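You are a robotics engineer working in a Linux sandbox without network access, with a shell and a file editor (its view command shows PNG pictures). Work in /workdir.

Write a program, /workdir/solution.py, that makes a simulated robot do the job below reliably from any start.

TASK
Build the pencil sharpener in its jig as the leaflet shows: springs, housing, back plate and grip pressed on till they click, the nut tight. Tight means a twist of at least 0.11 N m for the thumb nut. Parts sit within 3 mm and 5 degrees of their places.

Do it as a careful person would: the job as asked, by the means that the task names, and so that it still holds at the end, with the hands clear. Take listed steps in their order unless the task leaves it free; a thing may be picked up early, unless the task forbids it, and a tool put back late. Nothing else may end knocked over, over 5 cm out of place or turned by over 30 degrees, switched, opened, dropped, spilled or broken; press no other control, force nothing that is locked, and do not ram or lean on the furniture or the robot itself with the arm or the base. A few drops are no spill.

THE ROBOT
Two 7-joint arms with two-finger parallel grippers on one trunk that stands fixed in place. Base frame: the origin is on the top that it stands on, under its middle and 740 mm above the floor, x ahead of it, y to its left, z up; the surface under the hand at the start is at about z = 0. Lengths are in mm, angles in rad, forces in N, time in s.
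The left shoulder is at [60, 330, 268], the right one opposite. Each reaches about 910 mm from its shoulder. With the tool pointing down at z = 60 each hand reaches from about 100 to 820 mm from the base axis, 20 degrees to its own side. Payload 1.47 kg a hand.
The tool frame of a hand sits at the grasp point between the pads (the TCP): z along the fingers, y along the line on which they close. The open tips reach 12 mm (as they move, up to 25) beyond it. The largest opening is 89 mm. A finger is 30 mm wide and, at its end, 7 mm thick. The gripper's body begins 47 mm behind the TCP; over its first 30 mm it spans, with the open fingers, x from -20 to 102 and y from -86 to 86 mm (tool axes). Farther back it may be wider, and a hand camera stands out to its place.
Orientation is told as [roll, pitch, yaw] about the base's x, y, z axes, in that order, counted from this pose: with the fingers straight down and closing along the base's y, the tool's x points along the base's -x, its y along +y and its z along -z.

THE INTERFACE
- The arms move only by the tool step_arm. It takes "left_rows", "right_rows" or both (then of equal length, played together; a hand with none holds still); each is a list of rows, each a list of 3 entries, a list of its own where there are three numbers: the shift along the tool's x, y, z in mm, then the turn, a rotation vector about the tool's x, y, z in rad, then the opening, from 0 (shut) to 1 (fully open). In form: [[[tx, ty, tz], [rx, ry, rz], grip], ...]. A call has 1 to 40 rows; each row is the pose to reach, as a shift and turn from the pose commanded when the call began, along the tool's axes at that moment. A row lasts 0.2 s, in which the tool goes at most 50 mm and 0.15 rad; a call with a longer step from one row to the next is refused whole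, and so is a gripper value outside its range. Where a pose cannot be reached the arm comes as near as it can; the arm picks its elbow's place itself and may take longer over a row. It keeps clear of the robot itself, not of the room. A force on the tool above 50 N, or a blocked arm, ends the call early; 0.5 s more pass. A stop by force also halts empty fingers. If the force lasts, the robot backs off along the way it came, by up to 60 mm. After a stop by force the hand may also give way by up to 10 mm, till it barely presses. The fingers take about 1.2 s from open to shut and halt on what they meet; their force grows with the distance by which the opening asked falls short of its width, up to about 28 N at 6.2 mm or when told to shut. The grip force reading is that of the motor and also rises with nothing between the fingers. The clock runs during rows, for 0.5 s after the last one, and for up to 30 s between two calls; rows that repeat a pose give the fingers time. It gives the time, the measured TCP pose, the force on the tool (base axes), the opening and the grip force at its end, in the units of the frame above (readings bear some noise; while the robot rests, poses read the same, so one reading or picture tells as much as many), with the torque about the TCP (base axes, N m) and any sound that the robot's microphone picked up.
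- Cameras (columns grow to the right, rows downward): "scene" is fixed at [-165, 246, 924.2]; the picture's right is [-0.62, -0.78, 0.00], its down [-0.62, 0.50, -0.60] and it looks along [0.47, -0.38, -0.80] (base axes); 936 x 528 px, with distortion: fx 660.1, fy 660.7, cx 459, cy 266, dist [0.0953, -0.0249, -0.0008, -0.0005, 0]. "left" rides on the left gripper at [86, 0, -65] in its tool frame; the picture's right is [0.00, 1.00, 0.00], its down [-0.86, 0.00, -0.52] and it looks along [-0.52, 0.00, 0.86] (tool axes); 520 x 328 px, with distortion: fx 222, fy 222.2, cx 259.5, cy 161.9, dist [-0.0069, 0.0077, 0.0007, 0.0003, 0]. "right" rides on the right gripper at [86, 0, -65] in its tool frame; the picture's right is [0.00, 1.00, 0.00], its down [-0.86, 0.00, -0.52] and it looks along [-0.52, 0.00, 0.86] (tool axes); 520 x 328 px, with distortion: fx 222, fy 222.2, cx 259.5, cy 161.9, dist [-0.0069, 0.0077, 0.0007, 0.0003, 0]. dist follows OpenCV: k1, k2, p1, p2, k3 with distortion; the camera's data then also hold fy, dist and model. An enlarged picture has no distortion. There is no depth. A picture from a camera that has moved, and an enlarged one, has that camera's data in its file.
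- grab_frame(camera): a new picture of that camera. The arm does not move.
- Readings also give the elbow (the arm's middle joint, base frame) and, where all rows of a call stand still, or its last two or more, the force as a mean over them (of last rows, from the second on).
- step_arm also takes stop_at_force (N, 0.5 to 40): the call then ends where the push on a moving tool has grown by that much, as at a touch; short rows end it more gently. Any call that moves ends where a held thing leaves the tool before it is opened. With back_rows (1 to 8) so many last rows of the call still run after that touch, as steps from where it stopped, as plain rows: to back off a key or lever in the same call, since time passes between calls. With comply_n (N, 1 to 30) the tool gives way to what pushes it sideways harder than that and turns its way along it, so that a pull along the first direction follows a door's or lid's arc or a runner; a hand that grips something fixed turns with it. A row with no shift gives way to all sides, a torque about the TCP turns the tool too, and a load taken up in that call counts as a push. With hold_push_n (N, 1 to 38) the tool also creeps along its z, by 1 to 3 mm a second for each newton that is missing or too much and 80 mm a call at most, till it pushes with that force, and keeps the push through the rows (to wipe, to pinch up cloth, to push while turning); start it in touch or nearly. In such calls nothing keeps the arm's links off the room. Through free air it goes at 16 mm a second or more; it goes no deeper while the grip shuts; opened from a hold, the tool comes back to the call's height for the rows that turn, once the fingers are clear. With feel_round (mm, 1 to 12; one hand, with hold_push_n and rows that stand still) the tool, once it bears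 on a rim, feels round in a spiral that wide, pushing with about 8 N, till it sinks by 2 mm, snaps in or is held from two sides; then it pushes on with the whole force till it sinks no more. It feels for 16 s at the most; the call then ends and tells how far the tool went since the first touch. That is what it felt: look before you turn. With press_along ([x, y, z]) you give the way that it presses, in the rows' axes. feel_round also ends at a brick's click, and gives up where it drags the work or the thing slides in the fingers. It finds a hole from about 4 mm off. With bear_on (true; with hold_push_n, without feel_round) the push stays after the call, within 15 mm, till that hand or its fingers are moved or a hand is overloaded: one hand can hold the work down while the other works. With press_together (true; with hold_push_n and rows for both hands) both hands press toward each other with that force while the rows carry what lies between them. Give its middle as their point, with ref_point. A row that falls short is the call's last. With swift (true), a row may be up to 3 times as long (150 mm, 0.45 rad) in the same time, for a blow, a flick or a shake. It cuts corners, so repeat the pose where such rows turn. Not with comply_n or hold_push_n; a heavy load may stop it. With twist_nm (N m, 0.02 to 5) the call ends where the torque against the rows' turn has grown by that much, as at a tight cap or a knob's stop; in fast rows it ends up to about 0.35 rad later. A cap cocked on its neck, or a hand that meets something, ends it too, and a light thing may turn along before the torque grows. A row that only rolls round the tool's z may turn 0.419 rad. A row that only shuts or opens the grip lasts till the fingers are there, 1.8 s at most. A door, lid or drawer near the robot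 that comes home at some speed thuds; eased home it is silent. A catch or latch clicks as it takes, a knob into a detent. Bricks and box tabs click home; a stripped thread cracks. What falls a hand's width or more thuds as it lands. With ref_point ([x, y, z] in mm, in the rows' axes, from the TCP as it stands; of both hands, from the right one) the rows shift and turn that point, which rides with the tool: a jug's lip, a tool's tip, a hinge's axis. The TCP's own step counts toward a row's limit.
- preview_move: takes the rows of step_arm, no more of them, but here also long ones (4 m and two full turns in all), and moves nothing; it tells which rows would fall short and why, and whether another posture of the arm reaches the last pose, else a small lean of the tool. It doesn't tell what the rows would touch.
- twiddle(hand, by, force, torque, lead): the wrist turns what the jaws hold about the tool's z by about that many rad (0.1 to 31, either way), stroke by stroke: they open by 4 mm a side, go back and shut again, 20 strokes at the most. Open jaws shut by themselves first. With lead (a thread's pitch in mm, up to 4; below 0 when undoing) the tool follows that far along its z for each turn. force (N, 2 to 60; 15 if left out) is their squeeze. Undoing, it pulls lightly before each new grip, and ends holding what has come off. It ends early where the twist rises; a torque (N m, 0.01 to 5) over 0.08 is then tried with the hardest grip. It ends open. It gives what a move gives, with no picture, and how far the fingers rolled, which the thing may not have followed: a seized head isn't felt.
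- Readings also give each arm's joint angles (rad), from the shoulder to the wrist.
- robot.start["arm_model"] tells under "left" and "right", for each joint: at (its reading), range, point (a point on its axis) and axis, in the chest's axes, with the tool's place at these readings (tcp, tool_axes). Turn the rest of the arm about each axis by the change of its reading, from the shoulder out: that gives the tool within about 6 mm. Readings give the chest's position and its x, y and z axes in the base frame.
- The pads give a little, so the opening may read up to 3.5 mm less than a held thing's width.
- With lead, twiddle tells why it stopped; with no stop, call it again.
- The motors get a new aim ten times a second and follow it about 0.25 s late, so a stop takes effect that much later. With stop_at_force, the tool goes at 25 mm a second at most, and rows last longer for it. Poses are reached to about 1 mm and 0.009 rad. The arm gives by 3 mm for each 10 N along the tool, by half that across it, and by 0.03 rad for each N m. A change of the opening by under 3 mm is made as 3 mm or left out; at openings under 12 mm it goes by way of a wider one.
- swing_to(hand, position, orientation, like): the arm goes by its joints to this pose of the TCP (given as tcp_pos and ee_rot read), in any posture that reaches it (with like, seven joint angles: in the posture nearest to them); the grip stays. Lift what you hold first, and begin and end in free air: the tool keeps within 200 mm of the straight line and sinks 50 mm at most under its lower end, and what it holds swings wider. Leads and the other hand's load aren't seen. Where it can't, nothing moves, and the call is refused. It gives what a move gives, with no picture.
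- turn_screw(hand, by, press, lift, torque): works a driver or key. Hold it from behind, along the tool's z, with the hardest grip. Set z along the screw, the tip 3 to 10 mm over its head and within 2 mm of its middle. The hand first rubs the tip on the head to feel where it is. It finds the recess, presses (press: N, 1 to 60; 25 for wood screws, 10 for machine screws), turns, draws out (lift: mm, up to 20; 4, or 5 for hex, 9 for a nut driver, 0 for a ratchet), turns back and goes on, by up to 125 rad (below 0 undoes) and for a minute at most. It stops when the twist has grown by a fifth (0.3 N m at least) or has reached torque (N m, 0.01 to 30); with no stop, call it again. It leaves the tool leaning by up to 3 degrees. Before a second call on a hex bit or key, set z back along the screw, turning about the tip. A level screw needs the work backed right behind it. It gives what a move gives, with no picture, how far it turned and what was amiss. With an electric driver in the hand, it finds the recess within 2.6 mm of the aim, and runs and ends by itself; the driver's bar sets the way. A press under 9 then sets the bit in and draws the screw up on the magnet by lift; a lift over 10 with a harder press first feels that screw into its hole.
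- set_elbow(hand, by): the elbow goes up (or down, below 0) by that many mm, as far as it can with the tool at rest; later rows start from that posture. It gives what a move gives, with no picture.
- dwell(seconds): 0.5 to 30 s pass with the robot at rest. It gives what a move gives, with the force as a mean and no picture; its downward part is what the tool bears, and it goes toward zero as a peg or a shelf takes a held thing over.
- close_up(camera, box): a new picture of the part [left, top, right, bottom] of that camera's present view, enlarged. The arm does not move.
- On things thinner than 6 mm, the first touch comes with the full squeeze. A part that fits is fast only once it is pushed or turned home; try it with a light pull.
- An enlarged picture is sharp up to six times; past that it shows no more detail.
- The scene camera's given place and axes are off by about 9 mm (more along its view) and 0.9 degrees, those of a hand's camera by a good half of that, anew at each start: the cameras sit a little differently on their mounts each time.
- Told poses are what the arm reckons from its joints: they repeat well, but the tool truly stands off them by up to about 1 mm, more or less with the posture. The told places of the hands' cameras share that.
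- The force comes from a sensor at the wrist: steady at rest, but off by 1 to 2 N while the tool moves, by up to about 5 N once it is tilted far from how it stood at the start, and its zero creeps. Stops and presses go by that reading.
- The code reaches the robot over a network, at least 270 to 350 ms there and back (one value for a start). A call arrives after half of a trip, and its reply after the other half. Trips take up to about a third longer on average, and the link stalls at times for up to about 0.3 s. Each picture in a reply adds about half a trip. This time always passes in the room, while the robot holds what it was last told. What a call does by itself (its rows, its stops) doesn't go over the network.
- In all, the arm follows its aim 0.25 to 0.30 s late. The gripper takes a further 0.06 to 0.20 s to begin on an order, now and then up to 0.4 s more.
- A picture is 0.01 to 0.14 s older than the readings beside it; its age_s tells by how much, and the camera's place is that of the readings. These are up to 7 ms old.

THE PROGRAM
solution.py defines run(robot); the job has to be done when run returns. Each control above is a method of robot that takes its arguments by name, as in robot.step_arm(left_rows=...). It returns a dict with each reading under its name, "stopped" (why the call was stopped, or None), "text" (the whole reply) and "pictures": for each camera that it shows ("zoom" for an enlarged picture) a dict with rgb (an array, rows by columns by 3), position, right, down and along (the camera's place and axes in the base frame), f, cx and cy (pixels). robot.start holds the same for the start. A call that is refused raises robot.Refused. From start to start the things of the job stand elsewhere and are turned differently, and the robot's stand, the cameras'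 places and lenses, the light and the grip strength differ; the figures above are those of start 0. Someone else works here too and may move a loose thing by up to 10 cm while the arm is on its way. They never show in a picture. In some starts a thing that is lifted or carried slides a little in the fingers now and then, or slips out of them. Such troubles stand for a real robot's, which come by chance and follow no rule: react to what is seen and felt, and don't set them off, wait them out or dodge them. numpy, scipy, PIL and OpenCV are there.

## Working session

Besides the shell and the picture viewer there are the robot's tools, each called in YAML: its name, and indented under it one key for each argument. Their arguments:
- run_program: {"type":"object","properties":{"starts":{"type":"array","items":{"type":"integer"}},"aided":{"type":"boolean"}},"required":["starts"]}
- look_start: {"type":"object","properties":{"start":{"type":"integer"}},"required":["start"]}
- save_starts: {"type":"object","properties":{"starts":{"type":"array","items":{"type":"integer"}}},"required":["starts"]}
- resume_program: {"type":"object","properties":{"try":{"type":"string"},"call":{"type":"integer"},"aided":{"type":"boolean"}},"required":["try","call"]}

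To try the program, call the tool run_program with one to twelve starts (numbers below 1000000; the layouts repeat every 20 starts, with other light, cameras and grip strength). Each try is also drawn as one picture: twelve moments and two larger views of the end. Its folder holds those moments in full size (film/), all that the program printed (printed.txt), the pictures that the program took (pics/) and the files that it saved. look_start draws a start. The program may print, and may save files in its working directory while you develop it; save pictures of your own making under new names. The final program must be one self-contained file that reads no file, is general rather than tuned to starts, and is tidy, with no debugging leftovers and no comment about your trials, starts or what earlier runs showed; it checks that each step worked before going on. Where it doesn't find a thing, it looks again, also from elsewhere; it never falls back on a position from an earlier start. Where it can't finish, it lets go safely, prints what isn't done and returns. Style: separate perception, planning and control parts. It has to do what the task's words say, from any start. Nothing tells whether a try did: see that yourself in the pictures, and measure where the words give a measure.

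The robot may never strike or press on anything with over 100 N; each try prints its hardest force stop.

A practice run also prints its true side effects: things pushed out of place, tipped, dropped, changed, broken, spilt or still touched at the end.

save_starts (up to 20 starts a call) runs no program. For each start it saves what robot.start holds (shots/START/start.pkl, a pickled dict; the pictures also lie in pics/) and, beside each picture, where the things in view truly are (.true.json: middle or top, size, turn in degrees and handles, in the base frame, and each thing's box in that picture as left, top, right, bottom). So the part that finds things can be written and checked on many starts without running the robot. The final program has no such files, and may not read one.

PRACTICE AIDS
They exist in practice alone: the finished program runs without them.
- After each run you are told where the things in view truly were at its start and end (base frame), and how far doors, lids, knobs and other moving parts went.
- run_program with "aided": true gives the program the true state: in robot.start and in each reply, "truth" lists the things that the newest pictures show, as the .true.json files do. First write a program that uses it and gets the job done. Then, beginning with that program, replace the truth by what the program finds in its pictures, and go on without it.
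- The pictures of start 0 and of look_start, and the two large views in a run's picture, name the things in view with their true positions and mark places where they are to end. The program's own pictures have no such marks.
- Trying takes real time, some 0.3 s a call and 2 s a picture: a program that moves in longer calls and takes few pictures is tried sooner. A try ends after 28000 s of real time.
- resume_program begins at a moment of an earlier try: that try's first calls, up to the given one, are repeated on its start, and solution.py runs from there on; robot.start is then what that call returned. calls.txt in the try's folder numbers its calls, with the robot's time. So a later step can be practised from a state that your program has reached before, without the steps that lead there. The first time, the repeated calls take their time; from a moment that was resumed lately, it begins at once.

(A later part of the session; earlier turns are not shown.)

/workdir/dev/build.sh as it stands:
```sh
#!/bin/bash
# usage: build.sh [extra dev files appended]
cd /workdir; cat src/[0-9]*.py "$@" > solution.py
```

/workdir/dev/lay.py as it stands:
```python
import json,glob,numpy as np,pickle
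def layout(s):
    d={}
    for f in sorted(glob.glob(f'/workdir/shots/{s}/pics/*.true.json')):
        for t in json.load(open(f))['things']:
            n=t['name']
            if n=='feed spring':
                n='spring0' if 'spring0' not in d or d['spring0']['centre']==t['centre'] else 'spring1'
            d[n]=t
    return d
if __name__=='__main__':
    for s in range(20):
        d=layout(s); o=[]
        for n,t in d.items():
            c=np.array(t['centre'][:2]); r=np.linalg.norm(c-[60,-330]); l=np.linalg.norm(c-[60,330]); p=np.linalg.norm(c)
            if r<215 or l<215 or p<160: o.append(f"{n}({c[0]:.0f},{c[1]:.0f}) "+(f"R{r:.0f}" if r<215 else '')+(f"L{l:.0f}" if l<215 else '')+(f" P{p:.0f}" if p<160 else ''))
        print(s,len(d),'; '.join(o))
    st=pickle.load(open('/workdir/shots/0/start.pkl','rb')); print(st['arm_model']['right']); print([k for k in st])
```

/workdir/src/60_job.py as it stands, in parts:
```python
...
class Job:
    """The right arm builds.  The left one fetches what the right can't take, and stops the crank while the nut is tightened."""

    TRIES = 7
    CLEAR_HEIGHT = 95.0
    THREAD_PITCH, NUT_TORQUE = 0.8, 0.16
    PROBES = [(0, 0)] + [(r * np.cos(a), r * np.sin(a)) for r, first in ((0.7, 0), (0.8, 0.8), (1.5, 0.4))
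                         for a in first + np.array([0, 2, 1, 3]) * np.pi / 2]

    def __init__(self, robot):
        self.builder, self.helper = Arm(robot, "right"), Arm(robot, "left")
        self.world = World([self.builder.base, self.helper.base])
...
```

```bash
cd /workdir; cat src/35_search.py src/36_fallen.py; cat dev/e4.py
```

```text
# Bounds on brightness, red over green and yellow over blue, as logarithms of the ratios to the table.
TINTS = {"teal": ((-3, -3, -3), (0.2, -0.1, 0.0)), "red": ((-3, 0.25, 0.0), (0.3, 3, 3)),
         "brass": ((-1, 0.04, 0.3), (1, 0.4, 1.2)), "wood": ((-0.5, 0.05, 0.15), (0.5, 0.25, 0.5)),
         "cream": ((-0.1, -0.02, 0.06), (1, 0.15, 0.3)), "black": ((-3, -0.2, -0.2), (-0.25, 0.2, 0.2))}


class EdgeMap:
    """The edges in some views as they would lie on a level plane, at 1 mm a pixel; directions are kept as doubled angles."""

    def __init__(self, views, low, high, z, known=()):
        self.low = np.floor(low)
        size = (np.ceil(high) - self.low).astype(int)
        self.edges, seen = np.zeros((*size[::-1], 2), np.float32), np.zeros(size[::-1], np.float32)
        for view in views:
            outline = view.onto_plane(view.size * [(0, 0), (1, 0), (1, 1), (0, 1)], z)[:, :2] - self.low
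            first, last = outline.min(0).clip(0, size).astype(int), outline.max(0).clip(0, size).astype(int)
            if (last - first > 8).all():
                edges, weight = self._flattened(view, view.free_of(known), self.low + first, last - first, z)
                window = np.s_[first[1]:last[1], first[0]:last[0]]
                self.edges[window] += edges * weight[..., None]
                seen[window] += weight
        self.edges /= np.maximum(seen, 0.05)[..., None]

    @staticmethod
    def _flattened(view, mask, corner, size, z):
        x, y = np.meshgrid(corner[0] + np.arange(size[0]), corner[1] + np.arange(size[1]))
        points = np.dstack([x, y, np.full(x.shape, z)])
        pixels = view.project(points).astype(np.float32)
        height = view.pose[2, 3] - z
        weight = (height / np.linalg.norm(points - view.pose[:3, 3], axis=2)) ** 2
        weight *= (weight > 0.2) * cv2.remap(mask, pixels[..., 0], pixels[..., 1], cv2.INTER_NEAREST)
        picture = cv2.GaussianBlur(view.channels, (0, 0), max(0.5, 0.4 * view.focal / height))
        picture = cv2.remap(picture, pixels[..., 0], pixels[..., 1], cv2.INTER_LINEAR, borderMode=cv2.BORDER_REPLICATE)
        picture = cv2.GaussianBlur(picture, (0, 0), 0.7)
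        gx, gy = (cv2.Scharr(picture, -1, dx, 1 - dx, scale=1 / 32) for dx in (1, 0))
        doubled = np.dstack([(gx * gx - gy * gy).sum(2), (2 * gx * gy).sum(2)])
        floor = (0.025 * (picture[..., :1] + 25.0)) ** 2
        return doubled / (np.linalg.norm(doubled, axis=2, keepdims=True) + floor), weight.astype(np.float32)

    def matches(self, points, tangents, weights, period, count):
        """The best places and yaws, as (score, x, y, yaw), for a flat figure that repeats after that period."""
        middle = (points.min(0) + points.max(0)) / 2
        radius = np.linalg.norm(points - middle, axis=1).max()
        cell = int(np.clip(round(radius / 16), 1, 4))
        rows, columns = np.array(self.edges.shape[:2]) // cell
        edges = self.edges[:rows * cell, :columns * cell].reshape(rows, cell, columns, cell, 2).mean((1, 3))
        half = int(radius / cell) + 2
        edges = cv2.copyMakeBorder(edges, half, half, half, half, cv2.BORDER_CONSTANT)
        direction, found = 2 * np.arctan2(tangents[:, 0], -tangents[:, 1]), []
        for yaw in np.arange(0, period, 2 * cell / radius) if period else [0.0]:
            turn = flat(yaw=yaw)[:2, :2]
            column, row = np.round((points - middle) @ turn.T / cell).astype(int).T + half
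            figure = np.zeros((2 * half + 1, 2 * half + 1, 2), np.float32)
            np.add.at(figure, (row, column), np.c_[np.cos(direction + 2 * yaw), np.sin(direction + 2 * yaw)] * weights[:, None])
            scores = cv2.matchTemplate(edges, figure, cv2.TM_CCORR) / weights.sum()
            for _ in range(count if not period else 3):
                _, score, _, place = cv2.minMaxLoc(scores)
                cv2.circle(scores, place, max(6, half // 2), -1.0, -1)
                centre = self.low + (np.array(place) + 0.5) * cell - 0.5
                found.append((score, centre, yaw, centre - turn @ middle))
        best = []
        for score, centre, yaw, origin in sorted(found, key=lambda match: -match[0]):
            if all(np.linalg.norm(centre - c) > radius / 2 or abs(wrap(yaw - a, period or 1)) > 0.6 for _, c, a, _ in best):
                best.append((score, centre, yaw, origin))
                if len(best) == count:
                    break
        return [(score, *origin, yaw) for score, _, yaw, origin in best]


def main_face(shape):
    """The height at which the shape has the most level edges, and those edges."""
    points, tangents, _, radius, weights = shape.edges
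    heights = np.where(np.abs(tangents[:, 2]) < 0.01, points[:, 2] + radius, np.inf)
    levels = np.unique(heights[np.isfinite(heights)].round())[::-1]
    z = max(levels, key=lambda level: weights[np.abs(heights - level) < 1.6].sum())
    near = np.abs(heights - z) < 1.6
    return float(np.mean(heights[near])), points[near, :2], tangents[near, :2], weights[near]


def best_views(views, shape, pose, count):
    """The views that show most of a thing, and largest."""
    points = apply(pose, shape.edges[0][::7])

    def worth(view):
        pixels = view.project(points)
        column, row = pixels[view.contains(pixels)].astype(int).T
        return (view.clear[row, column].sum() / len(points)) ** 2 * view.focal / np.linalg.norm(pose[:3, 3] - view.pose[:3, 3])

    worths = np.array([worth(view) for view in views])
    return [views[i] for i in np.argsort(-worths)[:count] if worths[i] > 0.05]


def share_in_view(views, shape, pose, others):
    points = apply(pose, shape.edges[0][::5] + (0, 0, 0.5))
    seen = [(view.sample(view.clear, points) > 0.5) & ~hidden(points, view.pose[:3, 3], others)
            for view in best_views(views, shape, pose, 3)]
    return float(np.any(seen, 0).mean()) if seen else 0.0


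def colour_match(views, shape, pose, others):
    """The share of its upper side that shows the right tint beside the grey table, for the worst of a shape's colours."""
    matches, bodies = {}, [(shape, pose), *others]
    rings = [at_height(circle(*pose[:2, 3], shape.radius + gap), 1.0) for gap in (8, 40, 80)]
    for view in views:
        table = next((tints for tints in (view.tints(ring, bodies) for ring in rings) if len(tints) > 3), None)
        for prism in shape.prisms:
            if prism.colour in TINTS and table is not None:
                depths = [0] if tilt_of(pose) < 0.7 else np.linspace(0, prism.high - prism.low, 8)
                points = np.vstack([prism.face(2 * shape.spacing) - (0, 0, depth) for depth in depths])
                tints = view.tints(apply(pose, points) + (0, 0, 0.5), bodies) - np.median(table, 0)
                low, high = TINTS[prism.colour]
                matches.setdefault(prism.colour, []).extend(((tints > low) & (tints < high)).all(1))
    return min([float(np.mean(found)) for found in matches.values() if len(found) > 5], default=1.0)


def examine(views, shape, pose, turns, others, slack=0.0):
    """Fits a thing that may be at about this pose, with slack also higher or aslant; the score is for edges and colours."""
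    views, slant = best_views(views, shape, pose, 3), 1e-4 + 0.05 * slack
    spread = (4, 4, 0.05 + slack, slant, slant, 1e-4 if turns == ROUND and tilt_of(pose) < 0.1 else 0.06)
    fit = refine(views, shape, pose, spread, others, (2.5, 1.5, 0.8, 0.6)[slack > 0:], flat(*apply(pose, shape.middle)), 0.6)
    return replace(fit, score=fit.score * min(1.0, 0.3 + 1.4 * colour_match(views, shape, fit.pose, others)))


def search(views, shape, turns, low, high, others):
    """The best fit for a thing that stands in full view on the table, within a rectangle and apart from the others."""
    face, points, tangents, weights = main_face(shape)
    edges = EdgeMap(views, low, high, TABLE_HEIGHT + face, others)
    matches = edges.matches(points, tangents, weights, 0.0 if turns == ROUND else 2 * np.pi / turns, 6)
    fits = [examine(views, shape, flat(x, y, TABLE_HEIGHT, yaw), turns, others)
            for score, x, y, yaw in matches if score > 0.6 * matches[0][0]]
    best = best_of(fit for fit in fits if share_in_view(views, shape, fit.pose, others) > 0.8)
    if turns == 1 and best.score > 0.2:
        best = best_of([best, *(examine(views, shape, pose, turns, others) for pose in look_alikes(shape, best.pose, turns))])
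    return best


def look_alikes(shape, pose, turns):
    """The other poses in which a thing shows much the same outline: a round one end for end, others turned by quarters."""
    if turns == ROUND:
        return [pose @ flat(z=shape.height) @ leaning(np.pi)]
    middle = flat(*(shape.prisms[0].corner_min + shape.prisms[0].corner_max) / 2)
    return [pose @ middle @ flat(yaw=quarter * np.pi / 2) @ inverse(middle) for quarter in (1, 2, 3)]


def rough_shifts(views, shape, pose):
    """The shifts of a thing (x, y) and of the camera on its mount (x, y, z) that explain where each view shows the thing."""
    face, points, tangents, weights = main_face(shape)
    place, turn = pose[:2, 3], pose[:2, :2].T
    rows, misses = [np.eye(5) / 5], [np.zeros(5)]
    for view in views:
        edges = EdgeMap([view], place - 150, place + 150, pose[2, 3] + face)
        seen = np.array(edges.matches(points @ turn, tangents @ turn, weights, 0.0, 1)[0][1:3])
        sight = pose[:3, 3] - view.pose[:3, 3]
        if np.linalg.norm(seen - place) < 60:
            rows.append(np.c_[turn.T, np.c_[-np.eye(2), sight[:2] / sight[2]] @ view.pose[:3, :3]])
            misses.append(seen - place)
    return np.linalg.lstsq(np.vstack(rows), np.concatenate(misses), rcond=None)[0]


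def calibrate(views, shape, pose, others, mount):
    """Fits the camera's mount, together with the pose of a thing that it has seen with the hand at several headings."""
    spread = np.array([10, 10, 0.05, 0.002, 0.002, 0.1, 7, 7, 7, 0.01, 0.01, 0.01])
    offset = np.zeros(12)
    offset[[0, 1, 6, 7, 8]] = rough_shifts(views, shape, pose)
    for width in (4, 3, 2, 1.2, 0.7, 0.4, 0.25, 0.2, 0.2, None):
        frame = pose @ from_vector(offset[:6])
        for view in views:
            view.pose = view.hand @ mount @ from_vector(offset[6:])
        if width:
            traces = traces_of(views, shape, frame, others, width)
            jacobians = [np.c_[sensitivities(t, frame), -sensitivities(t, t.view.pose)] for t in traces]
            offset += settle(traces, jacobians, width, spread, offset)
    return rate(views, shape, frame, others), mount @ from_vector(offset[6:])


def find_leaflet(view, jig):
    """The leaflet is the bright board beyond the jig."""
    light = cv2.morphologyEx(view.channels[..., 0], cv2.MORPH_CLOSE, np.ones((9, 9)))
    picture = cv2.merge([np.log(cv2.GaussianBlur(light, (0, 0), 1.5) + 10), view.clear])
    points, _, outward = (column[::3] for column in LEAFLET.shape.edges[:3])
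    places = at_height(grid((120, -300), (460, 300), 8), 0)
    best = Fit(jig, 0.0)
    for yaw in np.arange(-0.7, 0.71, 0.03):
        inner, outer = (view.sample(picture, apply(jig, places[:, None] + apply(flat(yaw=yaw), points + reach * outward)))
                        for reach in (-8, 8))
        seen = inner[..., 1] * outer[..., 1]
        scores = ((inner[..., 0] - outer[..., 0]).clip(-0.2, 0.2) * seen).sum(1) / (0.2 * seen.sum(1) + 4)
        best = best_of([best, Fit(jig @ flat(*places[scores.argmax()], yaw), float(scores.max()))])
    return replace(best, pose=refine([view], LEAFLET.shape, best.pose, (5, 5, 0.1, 1e-4, 1e-4, 0.02), widths=(4, 2.5)).pose)


class StrayEdges:
    """The edges in a view that no known body explains: for eight directions, how far each pixel is from the nearest one."""

    def __init__(self, view, known, ignored):
        gx, gy, light = view.slopes(1.0)
        doubled = (gx * gx - gy * gy).sum(2) + 2j * (gx * gy).sum(2)
        edges = (np.abs(doubled) > (0.025 * light) ** 2) & (view.free_of(ignored) > 0)
        traces = [EdgeTrace(view, shape, pose, known, 0) for shape, pose in known]
        pixels = np.vstack([trace.pixels for trace in traces]).round().astype(int)
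        normals = np.vstack([trace.normals for trace in traces]) @ (1, 1j)
        self.view, self.gaps = view, np.zeros((8, *edges.shape), np.float32)
        for gaps, turn in zip(self.gaps, np.exp(-0.25j * np.pi * np.arange(8))):
            explained = np.zeros(edges.shape, np.uint8)
            explained[tuple(pixels[np.abs(np.angle(normals ** 2 * turn)) < 1.4].T[::-1])] = 1
            stray = edges & (np.abs(np.angle(doubled * turn)) < 0.6) & (cv2.dilate(explained, np.ones((9, 9))) == 0)
            gaps[:] = cv2.distanceTransform(np.uint8(~stray), cv2.DIST_L2, 3)
        self.pixels = np.argwhere(self.gaps.min(0) == 0)[:, ::-1]

    def match(self, edges, poses, width):
        """For each pose: the weight of the edge points that fall near stray edges, and of those that are in view."""
        points, tangents, _, radius, weights = (column.astype(np.float32) for column in edges)
        near = self.view.contains(self.view.project(apply_all(poses, points.mean(0))), -40)
        local = (inverse(self.view.pose) @ poses[near]).astype(np.float32).transpose(0, 2, 1)
        places = points @ local[:, :3, :3] + local[:, 3:, :3]
        normals = unit(np.cross(tangents @ local[:, :3, :3], places))
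        places += radius[:, None] * normals
        scale = self.view.focal / np.maximum(places[..., 2:], 1.0)
        column, row = (self.view.centre + scale * places[..., :2]).clip(0, self.view.size - 1).round().astype(int).T
        direction = np.round(np.arctan2(normals[..., 1], normals[..., 0]) * 8 / np.pi).astype(int).T % 8
        sums = np.zeros((2, len(poses)))
        sums[:, near] = weights @ np.exp(-self.gaps[direction, row, column] / (width * scale.T[0])), weights @ self.view.clear[row, column]
        return sums

    def scatter(self, part, levels, random, count):
        """Random poses in which a part rests at one of these levels, aslant if above the table, and touches a stray edge."""
        level = random.choice(levels, count)
        rolls = np.linspace(0, 2 * np.pi, 12, endpoint=False)
        stances = [part.shape.on_table(leaning(tilt) @ flat(yaw=roll)) for tilt in part.tilts for roll in rolls]
        poses = (from_vector(np.outer(level > 3, (0, 0, 0, 1, 1, 0)) * random.normal(0, 0.25, (count, 6)))
                 @ from_vector(np.outer(random.uniform(-np.pi, np.pi, count), (0, 0, 0, 0, 0, 1))) @ random.choice(stances, count))
        poses[:, 2, 3] += level
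        touching = apply_all(poses, random.choice(part.shape.edges[0], count))
        poses[:, :3, 3] += self.view.onto_plane(random.choice(self.pixels, count), touching[:, 2:]) - touching
        return poses


def fallen_guesses(strays, part, levels):
    """Rough poses for a part that may lie in any way: many random ones climb towards the stray edges, and the best are kept."""
    shape, random, free = part.shape, np.random.default_rng(0), float(max(levels) > 3)
    usable = np.flatnonzero((shape.edges[3] < 1) | ~shape.edges[2].any(1))
    edges = [column[usable[np.linspace(0, len(usable) - 1, 90).astype(int)]] for column in shape.edges]
    size, total = np.ptp(shape.corners, axis=0).max(), sum(len(stray.pixels) for stray in strays)

    def scores(poses, width):
        near, seen = np.sum([stray.match(edges, poses, width) for stray in strays], 0)
        return near / np.maximum(seen, (1 + free) * edges[4].sum())

    widths = np.geomspace(1 + size / 25, 0.6, 16)
    seeds = [stray.scatter(part, levels, random, 1 + 10000 * len(stray.pixels) // total) for stray in strays * 6]
    poses = np.vstack(seeds)[np.argsort(-np.concatenate([scores(batch, widths[0]) for batch in seeds]))[:400]]
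    for width in widths:
        tries = np.repeat(poses, 16, 0)
        steps = from_vector(random.normal(0, width, (len(tries), 6)) * (1, 1, free, 2 * free / size, 2 * free / size, 2 / size))
        steps[::16] = np.eye(4)
        centres = apply_all(tries, shape.middle)
        steps[:, :3, 3] += centres - apply_all(steps[:, :3, :3] @ np.eye(3, 4), centres)
        tries = steps @ tries
        tries[:, 2, 3] -= (tries[:, 2, :3] @ shape.corners.T + tries[:, 2, 3:]).min(1).clip(None, 0)
        rating = scores(tries, width).reshape(-1, 16)
        poses = tries[16 * np.arange(len(poses)) + rating.argmax(1)][np.argsort(-rating.max(1))]
    guesses = []
    for pose in poses:
        if all(np.abs(apply(pose - other, [(0, 0, 0), (0, 0, size)])).max() > size / 3 for other in guesses):
            guesses.append(pose)
    return guesses[:10]


def search_fallen(views, part, levels, known, ignored):
    """The best fit for a part that may lie in any way at one of these levels over the table, among the known bodies.

    Above the table a fit is freer to match anything, and counts a little less.
    """
    shape, slack = part.shape, 2.0 if max(levels) > 3 else 0.3
    strays = [stray for stray in (StrayEdges(view, known, ignored) for view in views) if len(stray.pixels)]

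    def fitted(pose):
        fit = examine(views, shape, pose, part.turns, known, slack)
        share = share_in_view(views, shape, fit.pose, known) * (shape.heights(fit.pose).min() > -1.5)
        return replace(fit, score=fit.score * min(1.0, 1.6 * share) * (1 - 0.04 * slack))

    best = best_of(map(fitted, fallen_guesses(strays, part, levels) if strays else []))
    return best_of([best, *map(fitted, look_alikes(shape, best.pose, part.turns))])



# experiment: let parts fall during their carry, and see whether they are recovered
def hook(job):
    r=G['r']; rnd=np.random.default_rng(int(abs(sum(r.start['right_tcp_pos'])*10))+SEED); f0=job.fit; done=set()
    plan={p:(rnd.choice(list(RMODES)) if p.turns==ROUND else rnd.choice(list(FMODES)) if p is not SPINDLE else '-') for p in STEPS}
    log('PLAN',{p.name:str(m) for p,m in plan.items() if m!='-'})
    def fit():
        load=job.load; arm=job.arm; part=load.pick.part; W=job.world; mode=plan[part]
        if part in done or mode=='-': return f0()
        done.add(part); height,base=part.halts[0]; target=W.target(part,base,height)
        hover=load.hand_for(shifted(target,dz=max(height+10,W.top+18-target[2,3])))
        if mode=='A':
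            job.travel_to_any(arm,(shifted(h,dz=50) for h in job.planner.spots(load)))
            for lean in(-1.0,0.7):
                g=arm.aim@leaning(lean); g=shifted(g,dz=12-min(part.shape.heights(g@load.held).min(),finger_tips(g,20)[:,2].min()))
                if job.planner.obstacles(arm,5.).room(hand_boxes(arm.opening+12),[g])>0 and arm.can_follow([g]): arm.go([g]); break
            arm.open_to(arm.opening+12)
        elif mode=='B':
            go0=arm.go
            def go(poses,**k):
                if len(poses)<4 or 'stop_at_force' in k: return go0(poses,**k)
                path=steps_along([arm.aim,*poses],24,.14); far=[i for i,p in enumerate(path) if distance_across(p@load.held,W.frame@flat(-21))>120 and i<38] or [0]
                n=rnd.choice(far); path=path[:n+3]; rows=arm.rows(path); g=(arm.opening+12)/FULL_OPENING
                for q in rows[arm.side+'_rows'][n:]: q[2]=g
                arm.call('step_arm',**rows); arm.aim=arm.pose; arm.grip=g; arm.load_width=None; log('DROP B',part.name,load.pose[:3,3]); raise Setback('dropped on purpose')
            arm.go=go
            try: job.travel(arm,hover)
            finally: del arm.go
            return f0()
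        else:
            job.travel(arm,hover)
            if mode=='D': job.line_up(height,base)
            arm.open_to(arm.opening+12)
        log('DROP',mode,part.name,load.pose[:3,3]); raise Setback('dropped on purpose')
    job.fit=fit
```

```bash
cd /workdir; sed -i 's/    TRIES = 7/    TRIES = 10/' src/60_job.py; dev/build.sh dev/d_log.py; python -c "import solution" && timeout 500 python dev/fake.py 0 2>&1 | tail -3 | cut -c1-200; dev/build.sh dev/d_log.py
```

```text
0 calls 382 t 839 cpu 10 | cal6 | collar:FETCH r r173 t0.3 l0.15/8 w18 c0.5 | thumb nut:FETCH r r163 t0.0 l0.15/8 w24 c0.4
```

run_program:
  starts: [112,103,101,102,106,113]
  aided: true

```text
start 112: the program ran to its end; ended at 1644 s after 981 calls; force stops 0; side effects: none; picture: runs/044_start112/film.png
truly, at the start (base frame, mm): chuck middle [95.0, -82.0, 23.0], turned -69.0 degrees; front plate middle [197.0, 123.0, 29.0], turned -73.0 degrees; bush middle [102.0, -201.0, 7.0], turned -123.0 degrees; spindle middle [299.0, -312.0, 44.0], turned -95.0 degrees; fluted roller middle [294.0, -363.0, 26.0], turned -95.0 degrees; ring gear middle [148.0, -403.0, 4.0], turned -55.0 degrees; clear drawer middle [189.0, -55.0, 27.0], turned -88.0 degrees; collar middle [135.0, -285.0, 4.0], turned -92.0 degrees; crank middle [208.0, -493.0, 12.0], turned -87.0 degrees; feed spring middle [290.0, -408.0, 27.0], turned -95.0 degrees; feed spring middle [287.0, -453.0, 27.0], turned -95.0 degrees; housing middle [297.0, 240.0, 26.0], turned -121.0 degrees; back plate middle [320.0, -42.0, 6.0], turned 11.0 degrees; thumb nut middle [73.0, -432.0, 7.0], turned -121.0 degrees; crank grip middle [159.0, -502.0, 13.0], turned -58.0 degrees; leaflet middle [489.0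, -76.0, 133.0], turned -95.0 degrees
truly, at the end (base frame, mm): chuck middle [255.0, -170.0, 33.0], turned -90.0 degrees; front plate middle [221.0, -170.0, 52.0], turned -91.0 degrees; spindle middle [243.0, -170.0, 77.0], turned 178.0 degrees; fluted roller middle [236.0, -170.0, 64.0], turned -83.0 degrees; collar middle [246.0, -171.0, 95.0], turned 58.0 degrees; crank middle [224.0, -170.0, 112.0], turned 180.0 degrees; housing middle [221.0, -170.0, 57.0], turned -90.0 degrees; back plate middle [221.0, -170.0, 86.0], turned -90.0 degrees; thumb nut middle [245.0, -170.0, 115.0], turned 164.0 degrees; crank grip middle [199.0, -170.0, 120.0], turned 2.0 degrees; leaflet middle [489.0, -76.0, 133.0], turned -95.0 degrees; pegged block middle [292.0, -378.0, 12.0], turned -95.0 degrees
Setback in 'fit the bush': the bush catches on something.
Setback in 'fit the bush': the bush catches on something.
The sharpener is built.

start 103: the program ran to its end; ended at 1222 s after 731 calls; force stops 0; side effects: none; picture: runs/044_start103/film.png
truly, at the start (base frame, mm): chuck middle [252.0, 318.0, 23.0], turned -142.0 degrees; front plate middle [505.0, 284.0, 29.0], turned -137.0 degrees; bush middle [144.0, 262.0, 7.0], turned -142.0 degrees; spindle middle [192.0, -9.0, 44.0], turned -122.0 degrees; ring gear middle [48.0, 163.0, 4.0], turned -94.0 degrees; clear drawer middle [296.0, 243.0, 27.0], turned -98.0 degrees; collar middle [166.0, 62.0, 4.0], turned -124.0 degrees; crank middle [-35.0, 91.0, 12.0], turned -103.0 degrees; feed spring middle [140.0, -91.0, 27.0], turned -122.0 degrees; feed spring middle [116.0, -129.0, 27.0], turned -122.0 degrees; housing middle [520.0, 411.0, 26.0], turned -150.0 degrees; back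 plate middle [413.0, 197.0, 6.0], turned -11.0 degrees; thumb nut middle [-90.0, -119.0, 7.0], turned -143.0 degrees; crank grip middle [13.0, -145.0, 13.0], turned -169.0 degrees; leaflet middle [535.0, 36.0, 133.0], turned -142.0 degrees; pegged block middle [156.0, -65.0, 12.0], turned -122.0 degrees
truly, at the end (base frame, mm): chuck middle [272.0, 124.0, 33.0], turned -135.0 degrees; front plate middle [248.0, 148.0, 52.0], turned -135.0 degrees; bush middle [266.0, 130.0, 38.0], turned -158.0 degrees; spindle middle [264.0, 132.0, 77.0], turned 136.0 degrees; fluted roller middle [259.0, 137.0, 64.0], turned 111.0 degrees; ring gear middle [48.0, 163.0, 4.0], turned -94.0 degrees; clear drawer middle [228.0, 168.0, 50.0], turned -135.0 degrees; collar middle [166.0, 62.0, 4.0], turned -124.0 degrees; crank middle [-35.0, 91.0, 12.0], turned -103.0 degrees; feed spring middle [289.0, 130.0, 46.0], turned 75.0 degrees; feed spring middle [243.0, 130.0, 46.0], turned 72.0 degrees; housing middle [520.0, 411.0, 26.0], turned -150.0 degrees; back plate middle [413.0, 197.0, 6.0], turned -11.0 degrees; thumb nut middle [-90.0, -119.0, 7.0], turned -143.0 degrees; crank grip middle [13.0, -145.0, 13.0], turned -169.0 degrees; leaflet middle [535.0, 36.0, 133.0], turned -142.0 degrees
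Setback in 'fit the front plate': a move of the right arm ended early: the arm fell short.
Setback in 'fit the front plate': a move of the right arm ended early: the arm fell short.
Setback in 'fit the front plate': a move of the right arm ended early: the arm fell short.
Setback in 'fit the front plate': a move of the right arm ended early: the arm fell short.
Setback in 'fit the bush': a move of the right arm ended early: the arm fell short.
Setback in 'fit the ring gear': the pictures of the jig don't agree.
Setback in 'fit the ring gear': the pictures of the jig don't agree.
Setback in 'fit the ring gear': the pictures of the jig don't agree.
Setback in 'fit the ring gear': the pictures of the jig don't agree.
Setback in 'fit the ring gear': the pictures of the jig don't agree.
Setback in 'fit the ring gear': the pictures of the jig don't agree.
Setback in 'fit the ring gear': the pictures of the jig don't agree.
Setback in 'fit the ring gear': the pictures of the jig don't agree.
Setback in 'fit the ring gear': the pictures of the jig don't agree.
Setback in 'fit the ring gear': the pictures of the jig don't agree.
Stopped: can't fit the ring gear

start 101: the program ran to its end; ended at 1580 s after 883 calls; force stops 0; side effects: none; picture: runs/044_start101/film.png
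truly, at the start (base frame, mm): chuck middle [134.0, -44.0, 23.0], turned -127.0 degrees; front plate middle [280.0, 174.0, 29.0], turned -70.0 degrees; bush middle [162.0, -162.0, 7.0], turned -114.0 degrees; spindle middle [386.0, -283.0, 44.0], turned -98.0 degrees; fluted roller middle [379.0, -334.0, 26.0], turned -98.0 degrees; ring gear middle [131.0, -224.0, 4.0], turned -78.0 degrees; clear drawer middle [129.0, 44.0, 27.0], turned -103.0 degrees; collar middle [215.0, -284.0, 4.0], turned -74.0 degrees; crank middle [256.0, -438.0, 12.0], turned -128.0 degrees; feed spring middle [373.0, -378.0, 27.0], turned -98.0 degrees; feed spring middle [367.0, -423.0, 27.0], turned -98.0 degrees; housing middle [325.0, 273.0, 26.0], turned -81.0 degrees; back plate middle [305.0, 37.0, 6.0], turned -14.0 degrees; thumb nut middle [181.0, -415.0, 7.0], turned -99.0 degrees; crank grip middle [290.0, -355.0, 13.0], turned -85.0 degrees; leaflet middle [586.0, -147.0, 133.0], turned -81.0 degrees
truly, at the end (base frame, mm): chuck middle [305.0, -120.0, 33.0], turned -90.0 degrees; front plate middle [271.0, -120.0, 52.0], turned -91.0 degrees; spindle middle [293.0, -121.0, 77.0], turned -177.0 degrees; collar middle [296.0, -121.0, 95.0], turned -89.0 degrees; crank middle [274.0, -121.0, 111.0], turned -179.0 degrees; housing middle [271.0, -120.0, 57.0], turned -91.0 degrees; back plate middle [271.0, -120.0, 86.0], turned -91.0 degrees; thumb nut middle [295.0, -121.0, 115.0], turned -180.0 degrees; crank grip middle [249.0, -122.0, 119.0], turned -76.0 degrees; leaflet middle [586.0, -147.0, 133.0], turned -81.0 degrees; pegged block middle [377.0, -349.0, 12.0], turned -98.0 degrees
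Setback in 'fit the thumb nut': the part slipped out of the fingers.
Setback in 'fit the thumb nut': the part slipped out of the fingers.
Setback in 'fit the thumb nut': the thumb nut has slid in the fingers.
The sharpener is built.

start 102: the program ran to its end; ended at 1522 s after 853 calls; force stops 0; side effects: none; picture: runs/044_start102/film.png
truly, at the start (base frame, mm): chuck middle [138.0, -131.0, 23.0], turned -72.0 degrees; front plate middle [144.0, 110.0, 29.0], turned -92.0 degrees; bush middle [138.0, -225.0, 7.0], turned -92.0 degrees; spindle middle [317.0, -342.0, 44.0], turned -83.0 degrees; fluted roller middle [323.0, -393.0, 26.0], turned -83.0 degrees; ring gear middle [216.0, -411.0, 4.0], turned -48.0 degrees; clear drawer middle [125.0, -54.0, 27.0], turned -68.0 degrees; collar middle [231.0, -295.0, 4.0], turned -122.0 degrees; crank middle [134.0, -427.0, 12.0], turned -70.0 degrees; feed spring middle [328.0, -438.0, 27.0], turned -83.0 degrees; feed spring middle [334.0, -482.0, 27.0], turned -83.0 degrees; housing middle [348.0, 213.0, 26.0], turned -78.0 degrees; back plate middle [313.0, -18.0, 6.0], turned 1.0 degrees; thumb nut middle [223.0, -570.0, 7.0], turned -74.0 degrees; crank grip middle [260.0, -486.0, 13.0], turned -81.0 degrees; leaflet middle [521.0, -139.0, 133.0], turned -89.0 degrees
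truly, at the end (base frame, mm): chuck middle [305.0, -170.0, 33.0], turned -90.0 degrees; front plate middle [270.0, -169.0, 52.0], turned -90.0 degrees; spindle middle [292.0, -169.0, 77.0], turned -179.0 degrees; fluted roller middle [285.0, -169.0, 64.0], turned -65.0 degrees; collar middle [295.0, -169.0, 95.0], turned 155.0 degrees; crank middle [273.0, -169.0, 112.0], turned 179.0 degrees; feed spring middle [313.0, -153.0, 46.0], turned -110.0 degrees; feed spring middle [280.0, -186.0, 46.0], turned -102.0 degrees; housing middle [270.0, -169.0, 57.0], turned -90.0 degrees; back plate middle [270.0, -169.0, 86.0], turned -90.0 degrees; thumb nut middle [294.0, -169.0, 115.0], turned -164.0 degrees; crank grip middle [249.0, -169.0, 120.0], turned -44.0 degrees; leaflet middle [521.0, -139.0, 133.0], turned -89.0 degrees; pegged block middle [325.0, -408.0, 12.0], turned -83.0 degrees
Setback in 'fit the chuck': the fingers met something beside the chuck.
Setback in 'fit the crank': the crank has slid in the fingers.
Setback in 'turn the crank to its place': the crank doesn't stay in its place.
The sharpener is built.

start 106: the program ran to its end; ended at 1466 s after 915 calls; force stops 0; side effects: none; picture: runs/044_start106/film.png
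truly, at the start (base frame, mm): front plate middle [203.0, 130.0, 29.0], turned -94.0 degrees; bush middle [122.0, -236.0, 7.0], turned -108.0 degrees; spindle middle [288.0, -339.0, 44.0], turned -80.0 degrees; fluted roller middle [298.0, -390.0, 26.0], turned -80.0 degrees; ring gear middle [161.0, -435.0, 4.0], turned -80.0 degrees; clear drawer middle [114.0, 17.0, 27.0], turned -106.0 degrees; collar middle [214.0, -322.0, 4.0], turned -88.0 degrees; crank middle [73.0, -426.0, 12.0], turned -117.0 degrees; feed spring middle [305.0, -434.0, 27.0], turned -80.0 degrees; feed spring middle [313.0, -478.0, 27.0], turned -80.0 degrees; housing middle [233.0, 226.0, 26.0], turned -70.0 degrees; back plate middle [278.0, 4.0, 6.0], turned -16.0 degrees; thumb nut middle [327.0, -541.0, 7.0], turned -56.0 degrees; crank grip middle [381.0, -509.0, 13.0], turned -101.0 degrees; leaflet middle [499.0, -226.0, 133.0], turned -77.0 degrees
truly, at the end (base frame, mm): chuck middle [255.0, -170.0, 33.0], turned -90.0 degrees; front plate middle [221.0, -169.0, 52.0], turned -90.0 degrees; spindle middle [244.0, -170.0, 77.0], turned -165.0 degrees; fluted roller middle [237.0, -172.0, 64.0], turned -53.0 degrees; crank middle [226.0, -174.0, 112.0], turned -167.0 degrees; feed spring middle [263.0, -153.0, 46.0], turned -110.0 degrees; housing middle [221.0, -169.0, 57.0], turned -90.0 degrees; back plate middle [221.0, -169.0, 86.0], turned -90.0 degrees; thumb nut middle [247.0, -169.0, 115.0], turned -8.0 degrees; crank grip middle [381.0, -509.0, 13.0], turned -101.0 degrees; leaflet middle [499.0, -226.0, 133.0], turned -77.0 degrees; pegged block middle [300.0, -405.0, 12.0], turned -80.0 degrees
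Setback in 'fit the ring gear': the ring gear catches on something.
Setback in 'tighten the nut': a swing of the left arm ended early: stopped (left hand): the arm was blocked; the commanded pose is now the m
Setback in 'tighten the nut': a swing of the left arm ended early: stopped (left hand): the arm was blocked (forearm on something outside); 
Setback in 'tighten the nut': a swing of the left arm ended early: stopped (left hand): the arm was blocked (forearm on something outside); 
Setback in 'tighten the nut': a swing of the left arm ended early: stopped (left hand): the arm was blocked (forearm on something outside); 
Setback in 'tighten the nut': a swing of the left arm ended early: stopped (left hand): the arm was blocked (forearm on something outside); 
Setback in 'tighten the nut': a swing of the left arm ended early: stopped (left hand): the arm was blocked (forearm on something outside); 
Setback in 'tighten the nut': the right arm refused a move: it found no way there; nothing moved.
Setback in 'tighten the nut': a swing of the left arm ended early: stopped (left hand): the arm was blocked (forearm on something outside); 
Setback in 'tighten the nut': a swing of the left arm ended early: stopped (left hand): the arm was blocked (forearm on something outside); 
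Setback in 'tighten the nut': a swing of the left arm ended early: stopped (left hand): the arm was blocked (forearm on something outside); 
Stopped: can't tighten the nut

start 113: the program ran to its end; ended at 1253 s after 691 calls; force stops 0; side effects: none; picture: runs/044_start113/film.png
truly, at the start (base frame, mm): chuck middle [140.0, -126.0, 23.0], turned -68.0 degrees; front plate middle [363.0, 146.0, 29.0], turned -90.0 degrees; bush middle [344.0, -243.0, 7.0], turned -99.0 degrees; spindle middle [335.0, -341.0, 44.0], turned -59.0 degrees; fluted roller middle [362.0, -385.0, 26.0], turned -59.0 degrees; ring gear middle [229.0, -421.0, 4.0], turned -30.0 degrees; clear drawer middle [238.0, -43.0, 27.0], turned -96.0 degrees; collar middle [201.0, -338.0, 4.0], turned -74.0 degrees; crank middle [121.0, -447.0, 12.0], turned -124.0 degrees; feed spring middle [385.0, -424.0, 27.0], turned -59.0 degrees; feed spring middle [408.0, -462.0, 27.0], turned -59.0 degrees; housing middle [280.0, 249.0, 26.0], turned -110.0 degrees; back plate middle [374.0, 14.0, 6.0], turned -23.0 degrees; thumb nut middle [143.0, -521.0, 7.0], turned -71.0 degrees; crank grip middle [357.0, -573.0, 13.0], turned -91.0 degrees; leaflet middle [580.0, -42.0, 133.0], turned -80.0 degrees
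truly, at the end (base frame, mm): chuck middle [304.0, -170.0, 33.0], turned -90.0 degrees; front plate middle [271.0, -170.0, 52.0], turned -90.0 degrees; collar middle [296.0, -170.0, 95.0], turned -67.0 degrees; crank middle [274.0, -170.0, 112.0], turned -179.0 degrees; housing middle [271.0, -170.0, 57.0], turned -90.0 degrees; back plate middle [271.0, -170.0, 86.0], turned -90.0 degrees; thumb nut middle [295.0, -170.0, 115.0], turned -141.0 degrees; crank grip middle [249.0, -170.0, 120.0], turned -51.0 degrees; leaflet middle [580.0, -42.0, 133.0], turned -80.0 degrees; pegged block middle [369.0, -398.0, 12.0], turned -59.0 degrees
Setback in 'fit the front plate': the front plate isn't where it was.
The sharpener is built.
```

```bash
cd /workdir; grep -n "tighten the nut" runs/044_start106/log.txt | head -2; sed -n "$(grep -n '== tighten the nut' runs/044_start106/log.txt | head -1 | cut -d: -f1),\$p" runs/044_start106/log.txt | cut -c1-220 | head -50; grep "calibrate\|leaflet" runs/044_start106/log.txt | cut -c1-200
```

```text
387:== tighten the nut call 819 t 1288.4 real 1752 cpu 112 pics 195
390:!! Setback in 'tighten the nut': a swing of the left arm ended early: stopped (left hand): the arm was blocked; the commanded pose is now the measured one. call 825
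== tighten the nut call 819 t 1288.4 real 1752 cpu 112 pics 195
  198 locate_crank crank 0.77 [1.3 0.2 -0.1|-0.007 -0.014 0.036] seat [1.3 0.5 -0.1|-0.006 -0.015 0.236]  truth[-0.4  0.4  0.4] yaw -167.0 tilt 0
   # 825 swing_to stopped (left hand): the arm was blocked; the commanded pose is now the measured one  [246.1, -170.2, 138.0] t 1300.3
!! Setback in 'tighten the nut': a swing of the left arm ended early: stopped (left hand): the arm was blocked; the commanded pose is now the measured one. call 825
  199 locate_crank crank 0.77 [1.1 0.4 -0.1|-0.007 -0.011 0.035] seat [1.1 0.6 -0.1|-0.006 -0.011 0.235]  truth[-0.2  0.3  0.3] yaw -167.0 tilt 0
   # 835 swing_to stopped (left hand): the arm was blocked (forearm on something outside); the commanded pose is now the measured one  [246.3, -170.2, 138.2] t 1319.2
!! Setback in 'tighten the nut': a swing of the left arm ended early: stopped (left hand): the arm was blocked (forearm on something outside); the commanded pose is now the measured one. call 835
  200 locate_crank crank 0.75 [1.5 0.4 -0.2|-0.007 -0.013 0.036] seat [1.4 0.7 -0.2|-0.006 -0.013 0.236]  truth[-0.5  0.1  0.4] yaw -167.0 tilt 0
   # 845 swing_to stopped (left hand): the arm was blocked (forearm on something outside); the commanded pose is now the measured one  [245.9, -169.8, 137.9] t 1338.0
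!! Setback in 'tighten the nut': a swing of the left arm ended early: stopped (left hand): the arm was blocked (forearm on something outside); the commanded pose is now the measured one. call 845
  201 locate_crank crank 0.77 [1.4 0.5 -0.1|-0.008 -0.014 0.036] seat [1.3 0.7 -0.1|-0.006 -0.014 0.236]  truth[-0.3  0.2  0.3] yaw -167.0 tilt 0
   # 855 swing_to stopped (left hand): the arm was blocked (forearm on something outside); the commanded pose is now the measured one  [246.5, -169.9, 138.2] t 1357.0
!! Setback in 'tighten the nut': a swing of the left arm ended early: stopped (left hand): the arm was blocked (forearm on something outside); the commanded pose is now the measured one. call 855
  202 locate_crank crank 0.79 [1.2 0.4 -0.1|-0.007 -0.010 0.036] seat [1.1 0.6 -0.1|-0.006 -0.011 0.236]  truth[-0.3  0.3  0.2] yaw -167.0 tilt 0
   # 865 swing_to stopped (left hand): the arm was blocked (forearm on something outside); the commanded pose is now the measured one  [246.2, -170.0, 138.6] t 1376.6
!! Setback in 'tighten the nut': a swing of the left arm ended early: stopped (left hand): the arm was blocked (forearm on something outside); the commanded pose is now the measured one. call 865
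  203 locate_crank crank 0.76 [1.5 0.5 -0.1|-0.007 -0.011 0.037] seat [1.4 0.7 -0.1|-0.006 -0.012 0.237]  truth[-0.5  0.2  0.3] yaw -167.0 tilt 0
   # 875 swing_to stopped (left hand): the arm was blocked (forearm on something outside); the commanded pose is now the measured one  [246.1, -170.2, 138.9] t 1395.6
!! Setback in 'tighten the nut': a swing of the left arm ended early: stopped (left hand): the arm was blocked (forearm on something outside); the commanded pose is now the measured one. call 875
   # 878 swing_to REFUSED it found no way there; nothing moved
!! Setback in 'tighten the nut': the right arm refused a move: it found no way there; nothing moved. call 878
  204 locate_crank crank 0.79 [1.1 0.4 -0.1|-0.007 -0.012 0.036] seat [1.0 0.6 -0.1|-0.006 -0.013 0.236]  truth[-0.1  0.3  0.3] yaw -167.0 tilt 0
   # 890 swing_to stopped (left hand): the arm was blocked (forearm on something outside); the commanded pose is now the measured one  [246.3, -170.4, 138.2] t 1420.9
!! Setback in 'tighten the nut': a swing of the left arm ended early: stopped (left hand): the arm was blocked (forearm on something outside); the commanded pose is now the measured one. call 890
  205 locate_crank crank 0.77 [1.5 0.5 -0.1|-0.008 -0.010 0.036] seat [1.4 0.8 -0.1|-0.007 -0.011 0.236]  truth[-0.5  0.1  0.2] yaw -167.0 tilt 0
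   # 900 swing_to stopped (left hand): the arm was blocked (forearm on something outside); the commanded pose is now the measured one  [246.0, -170.5, 138.0] t 1440.2
!! Setback in 'tighten the nut': a swing of the left arm ended early: stopped (left hand): the arm was blocked (forearm on something outside); the commanded pose is now the measured one. call 900
  206 locate_crank crank 0.77 [1.2 0.5 -0.1|-0.007 -0.013 0.037] seat [1.1 0.8 -0.1|-0.006 -0.014 0.237]  truth[-0.2  0.1  0.3] yaw -167.0 tilt 0
   # 910 swing_to stopped (left hand): the arm was blocked (forearm on something outside); the commanded pose is now the measured one  [246.4, -170.4, 138.0] t 1459.5
!! Setback in 'tighten the nut': a swing of the left arm ended early: stopped (left hand): the arm was blocked (forearm on something outside); the commanded pose is now the measured one. call 910
!! Stopped: can't tighten the nut call 915
== end call 915 t 1465.5 real 1917 cpu 119 pics 204
   calibrate right [2.9 1.3 -1.6|-0.003 -0.001 0.000] jig [245.4 -170.3 0.4|0.000 0.000 -0.000]
```

View /workdir/runs/044_start106/film.png

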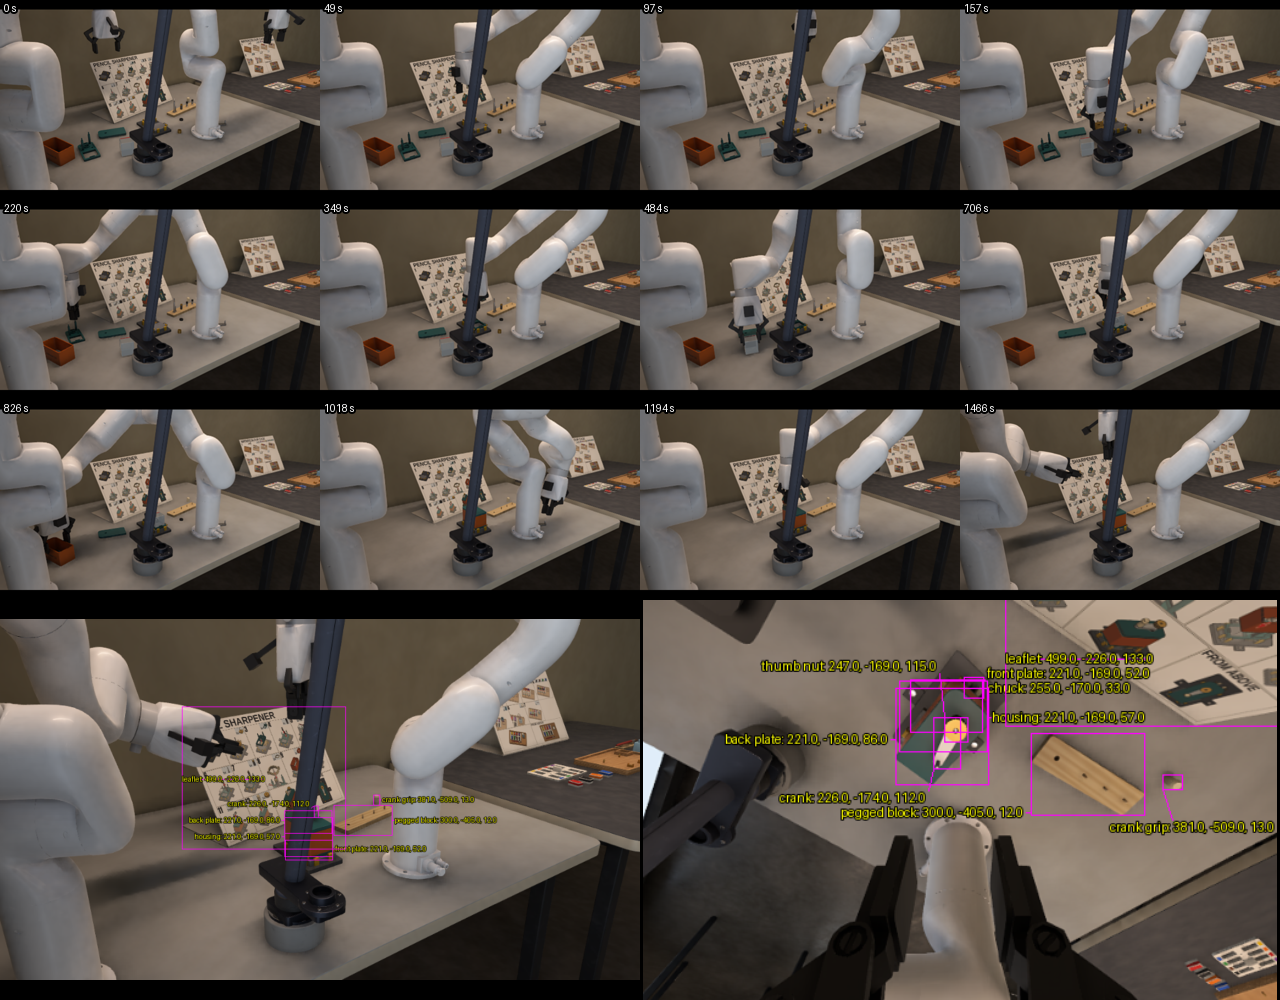

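```bash
cd /workdir; sed -n '819,837p' runs/044_start106/calls.txt | cut -c1-330; ls runs/044_start106 runs/044_start106/film; cat runs/044_start106/printed.txt | tail -5 | cut -c1-200
```

```text
819 1288.4 s dwell
820 1289.4 s step_arm
821 1290.4 s swing_to
822 1290.7 s close_up
823 1292.7 s step_arm
824 1296.9 s swing_to
825 1300.3 s swing_to
826 1302.1 s step_arm
827 1303.4 s step_arm
828 1307.6 s swing_to
829 1307.9 s preview_move
830 1309.1 s step_arm
831 1311.5 s step_arm
832 1311.8 s close_up
833 1313.7 s step_arm
834 1317.9 s swing_to
835 1319.2 s swing_to
836 1320.9 s step_arm
837 1322.2 s step_arm
runs/044_start106:
calls.txt
film
film.png
log.txt
m
pics
printed.txt
solution.py
st_1004.8.pkl
st_104.3.pkl
st_1093.2.pkl
st_1139.4.pkl
st_1288.4.pkl
st_180.4.pkl
st_268.5.pkl
st_314.5.pkl
st_365.2.pkl
st_453.9.pkl
st_527.2.pkl
st_575.5.pkl
st_620.5.pkl
st_73.8.pkl
st_814.5.pkl
st_871.9.pkl
st_928.6.pkl

runs/044_start106/film:
00_0s.png
01_49s.png
02_97s.png
03_157s.png
04_220s.png
05_349s.png
06_484s.png
07_706s.png
08_826s.png
09_1018s.png
10_1194s.png
11_1466s.png
Setback in 'tighten the nut': the right arm refused a move: it found no way there; nothing moved.
Setback in 'tighten the nut': a swing of the left arm ended early: stopped (left hand): the arm was blocked (forearm on something outside); 
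Setback in 'tighten the nut': a swing of the left arm ended early: stopped (left hand): the arm was blocked (forearm on something outside); 
Setback in 'tighten the nut': a swing of the left arm ended early: stopped (left hand): the arm was blocked (forearm on something outside); 
Stopped: can't tighten the nut
```

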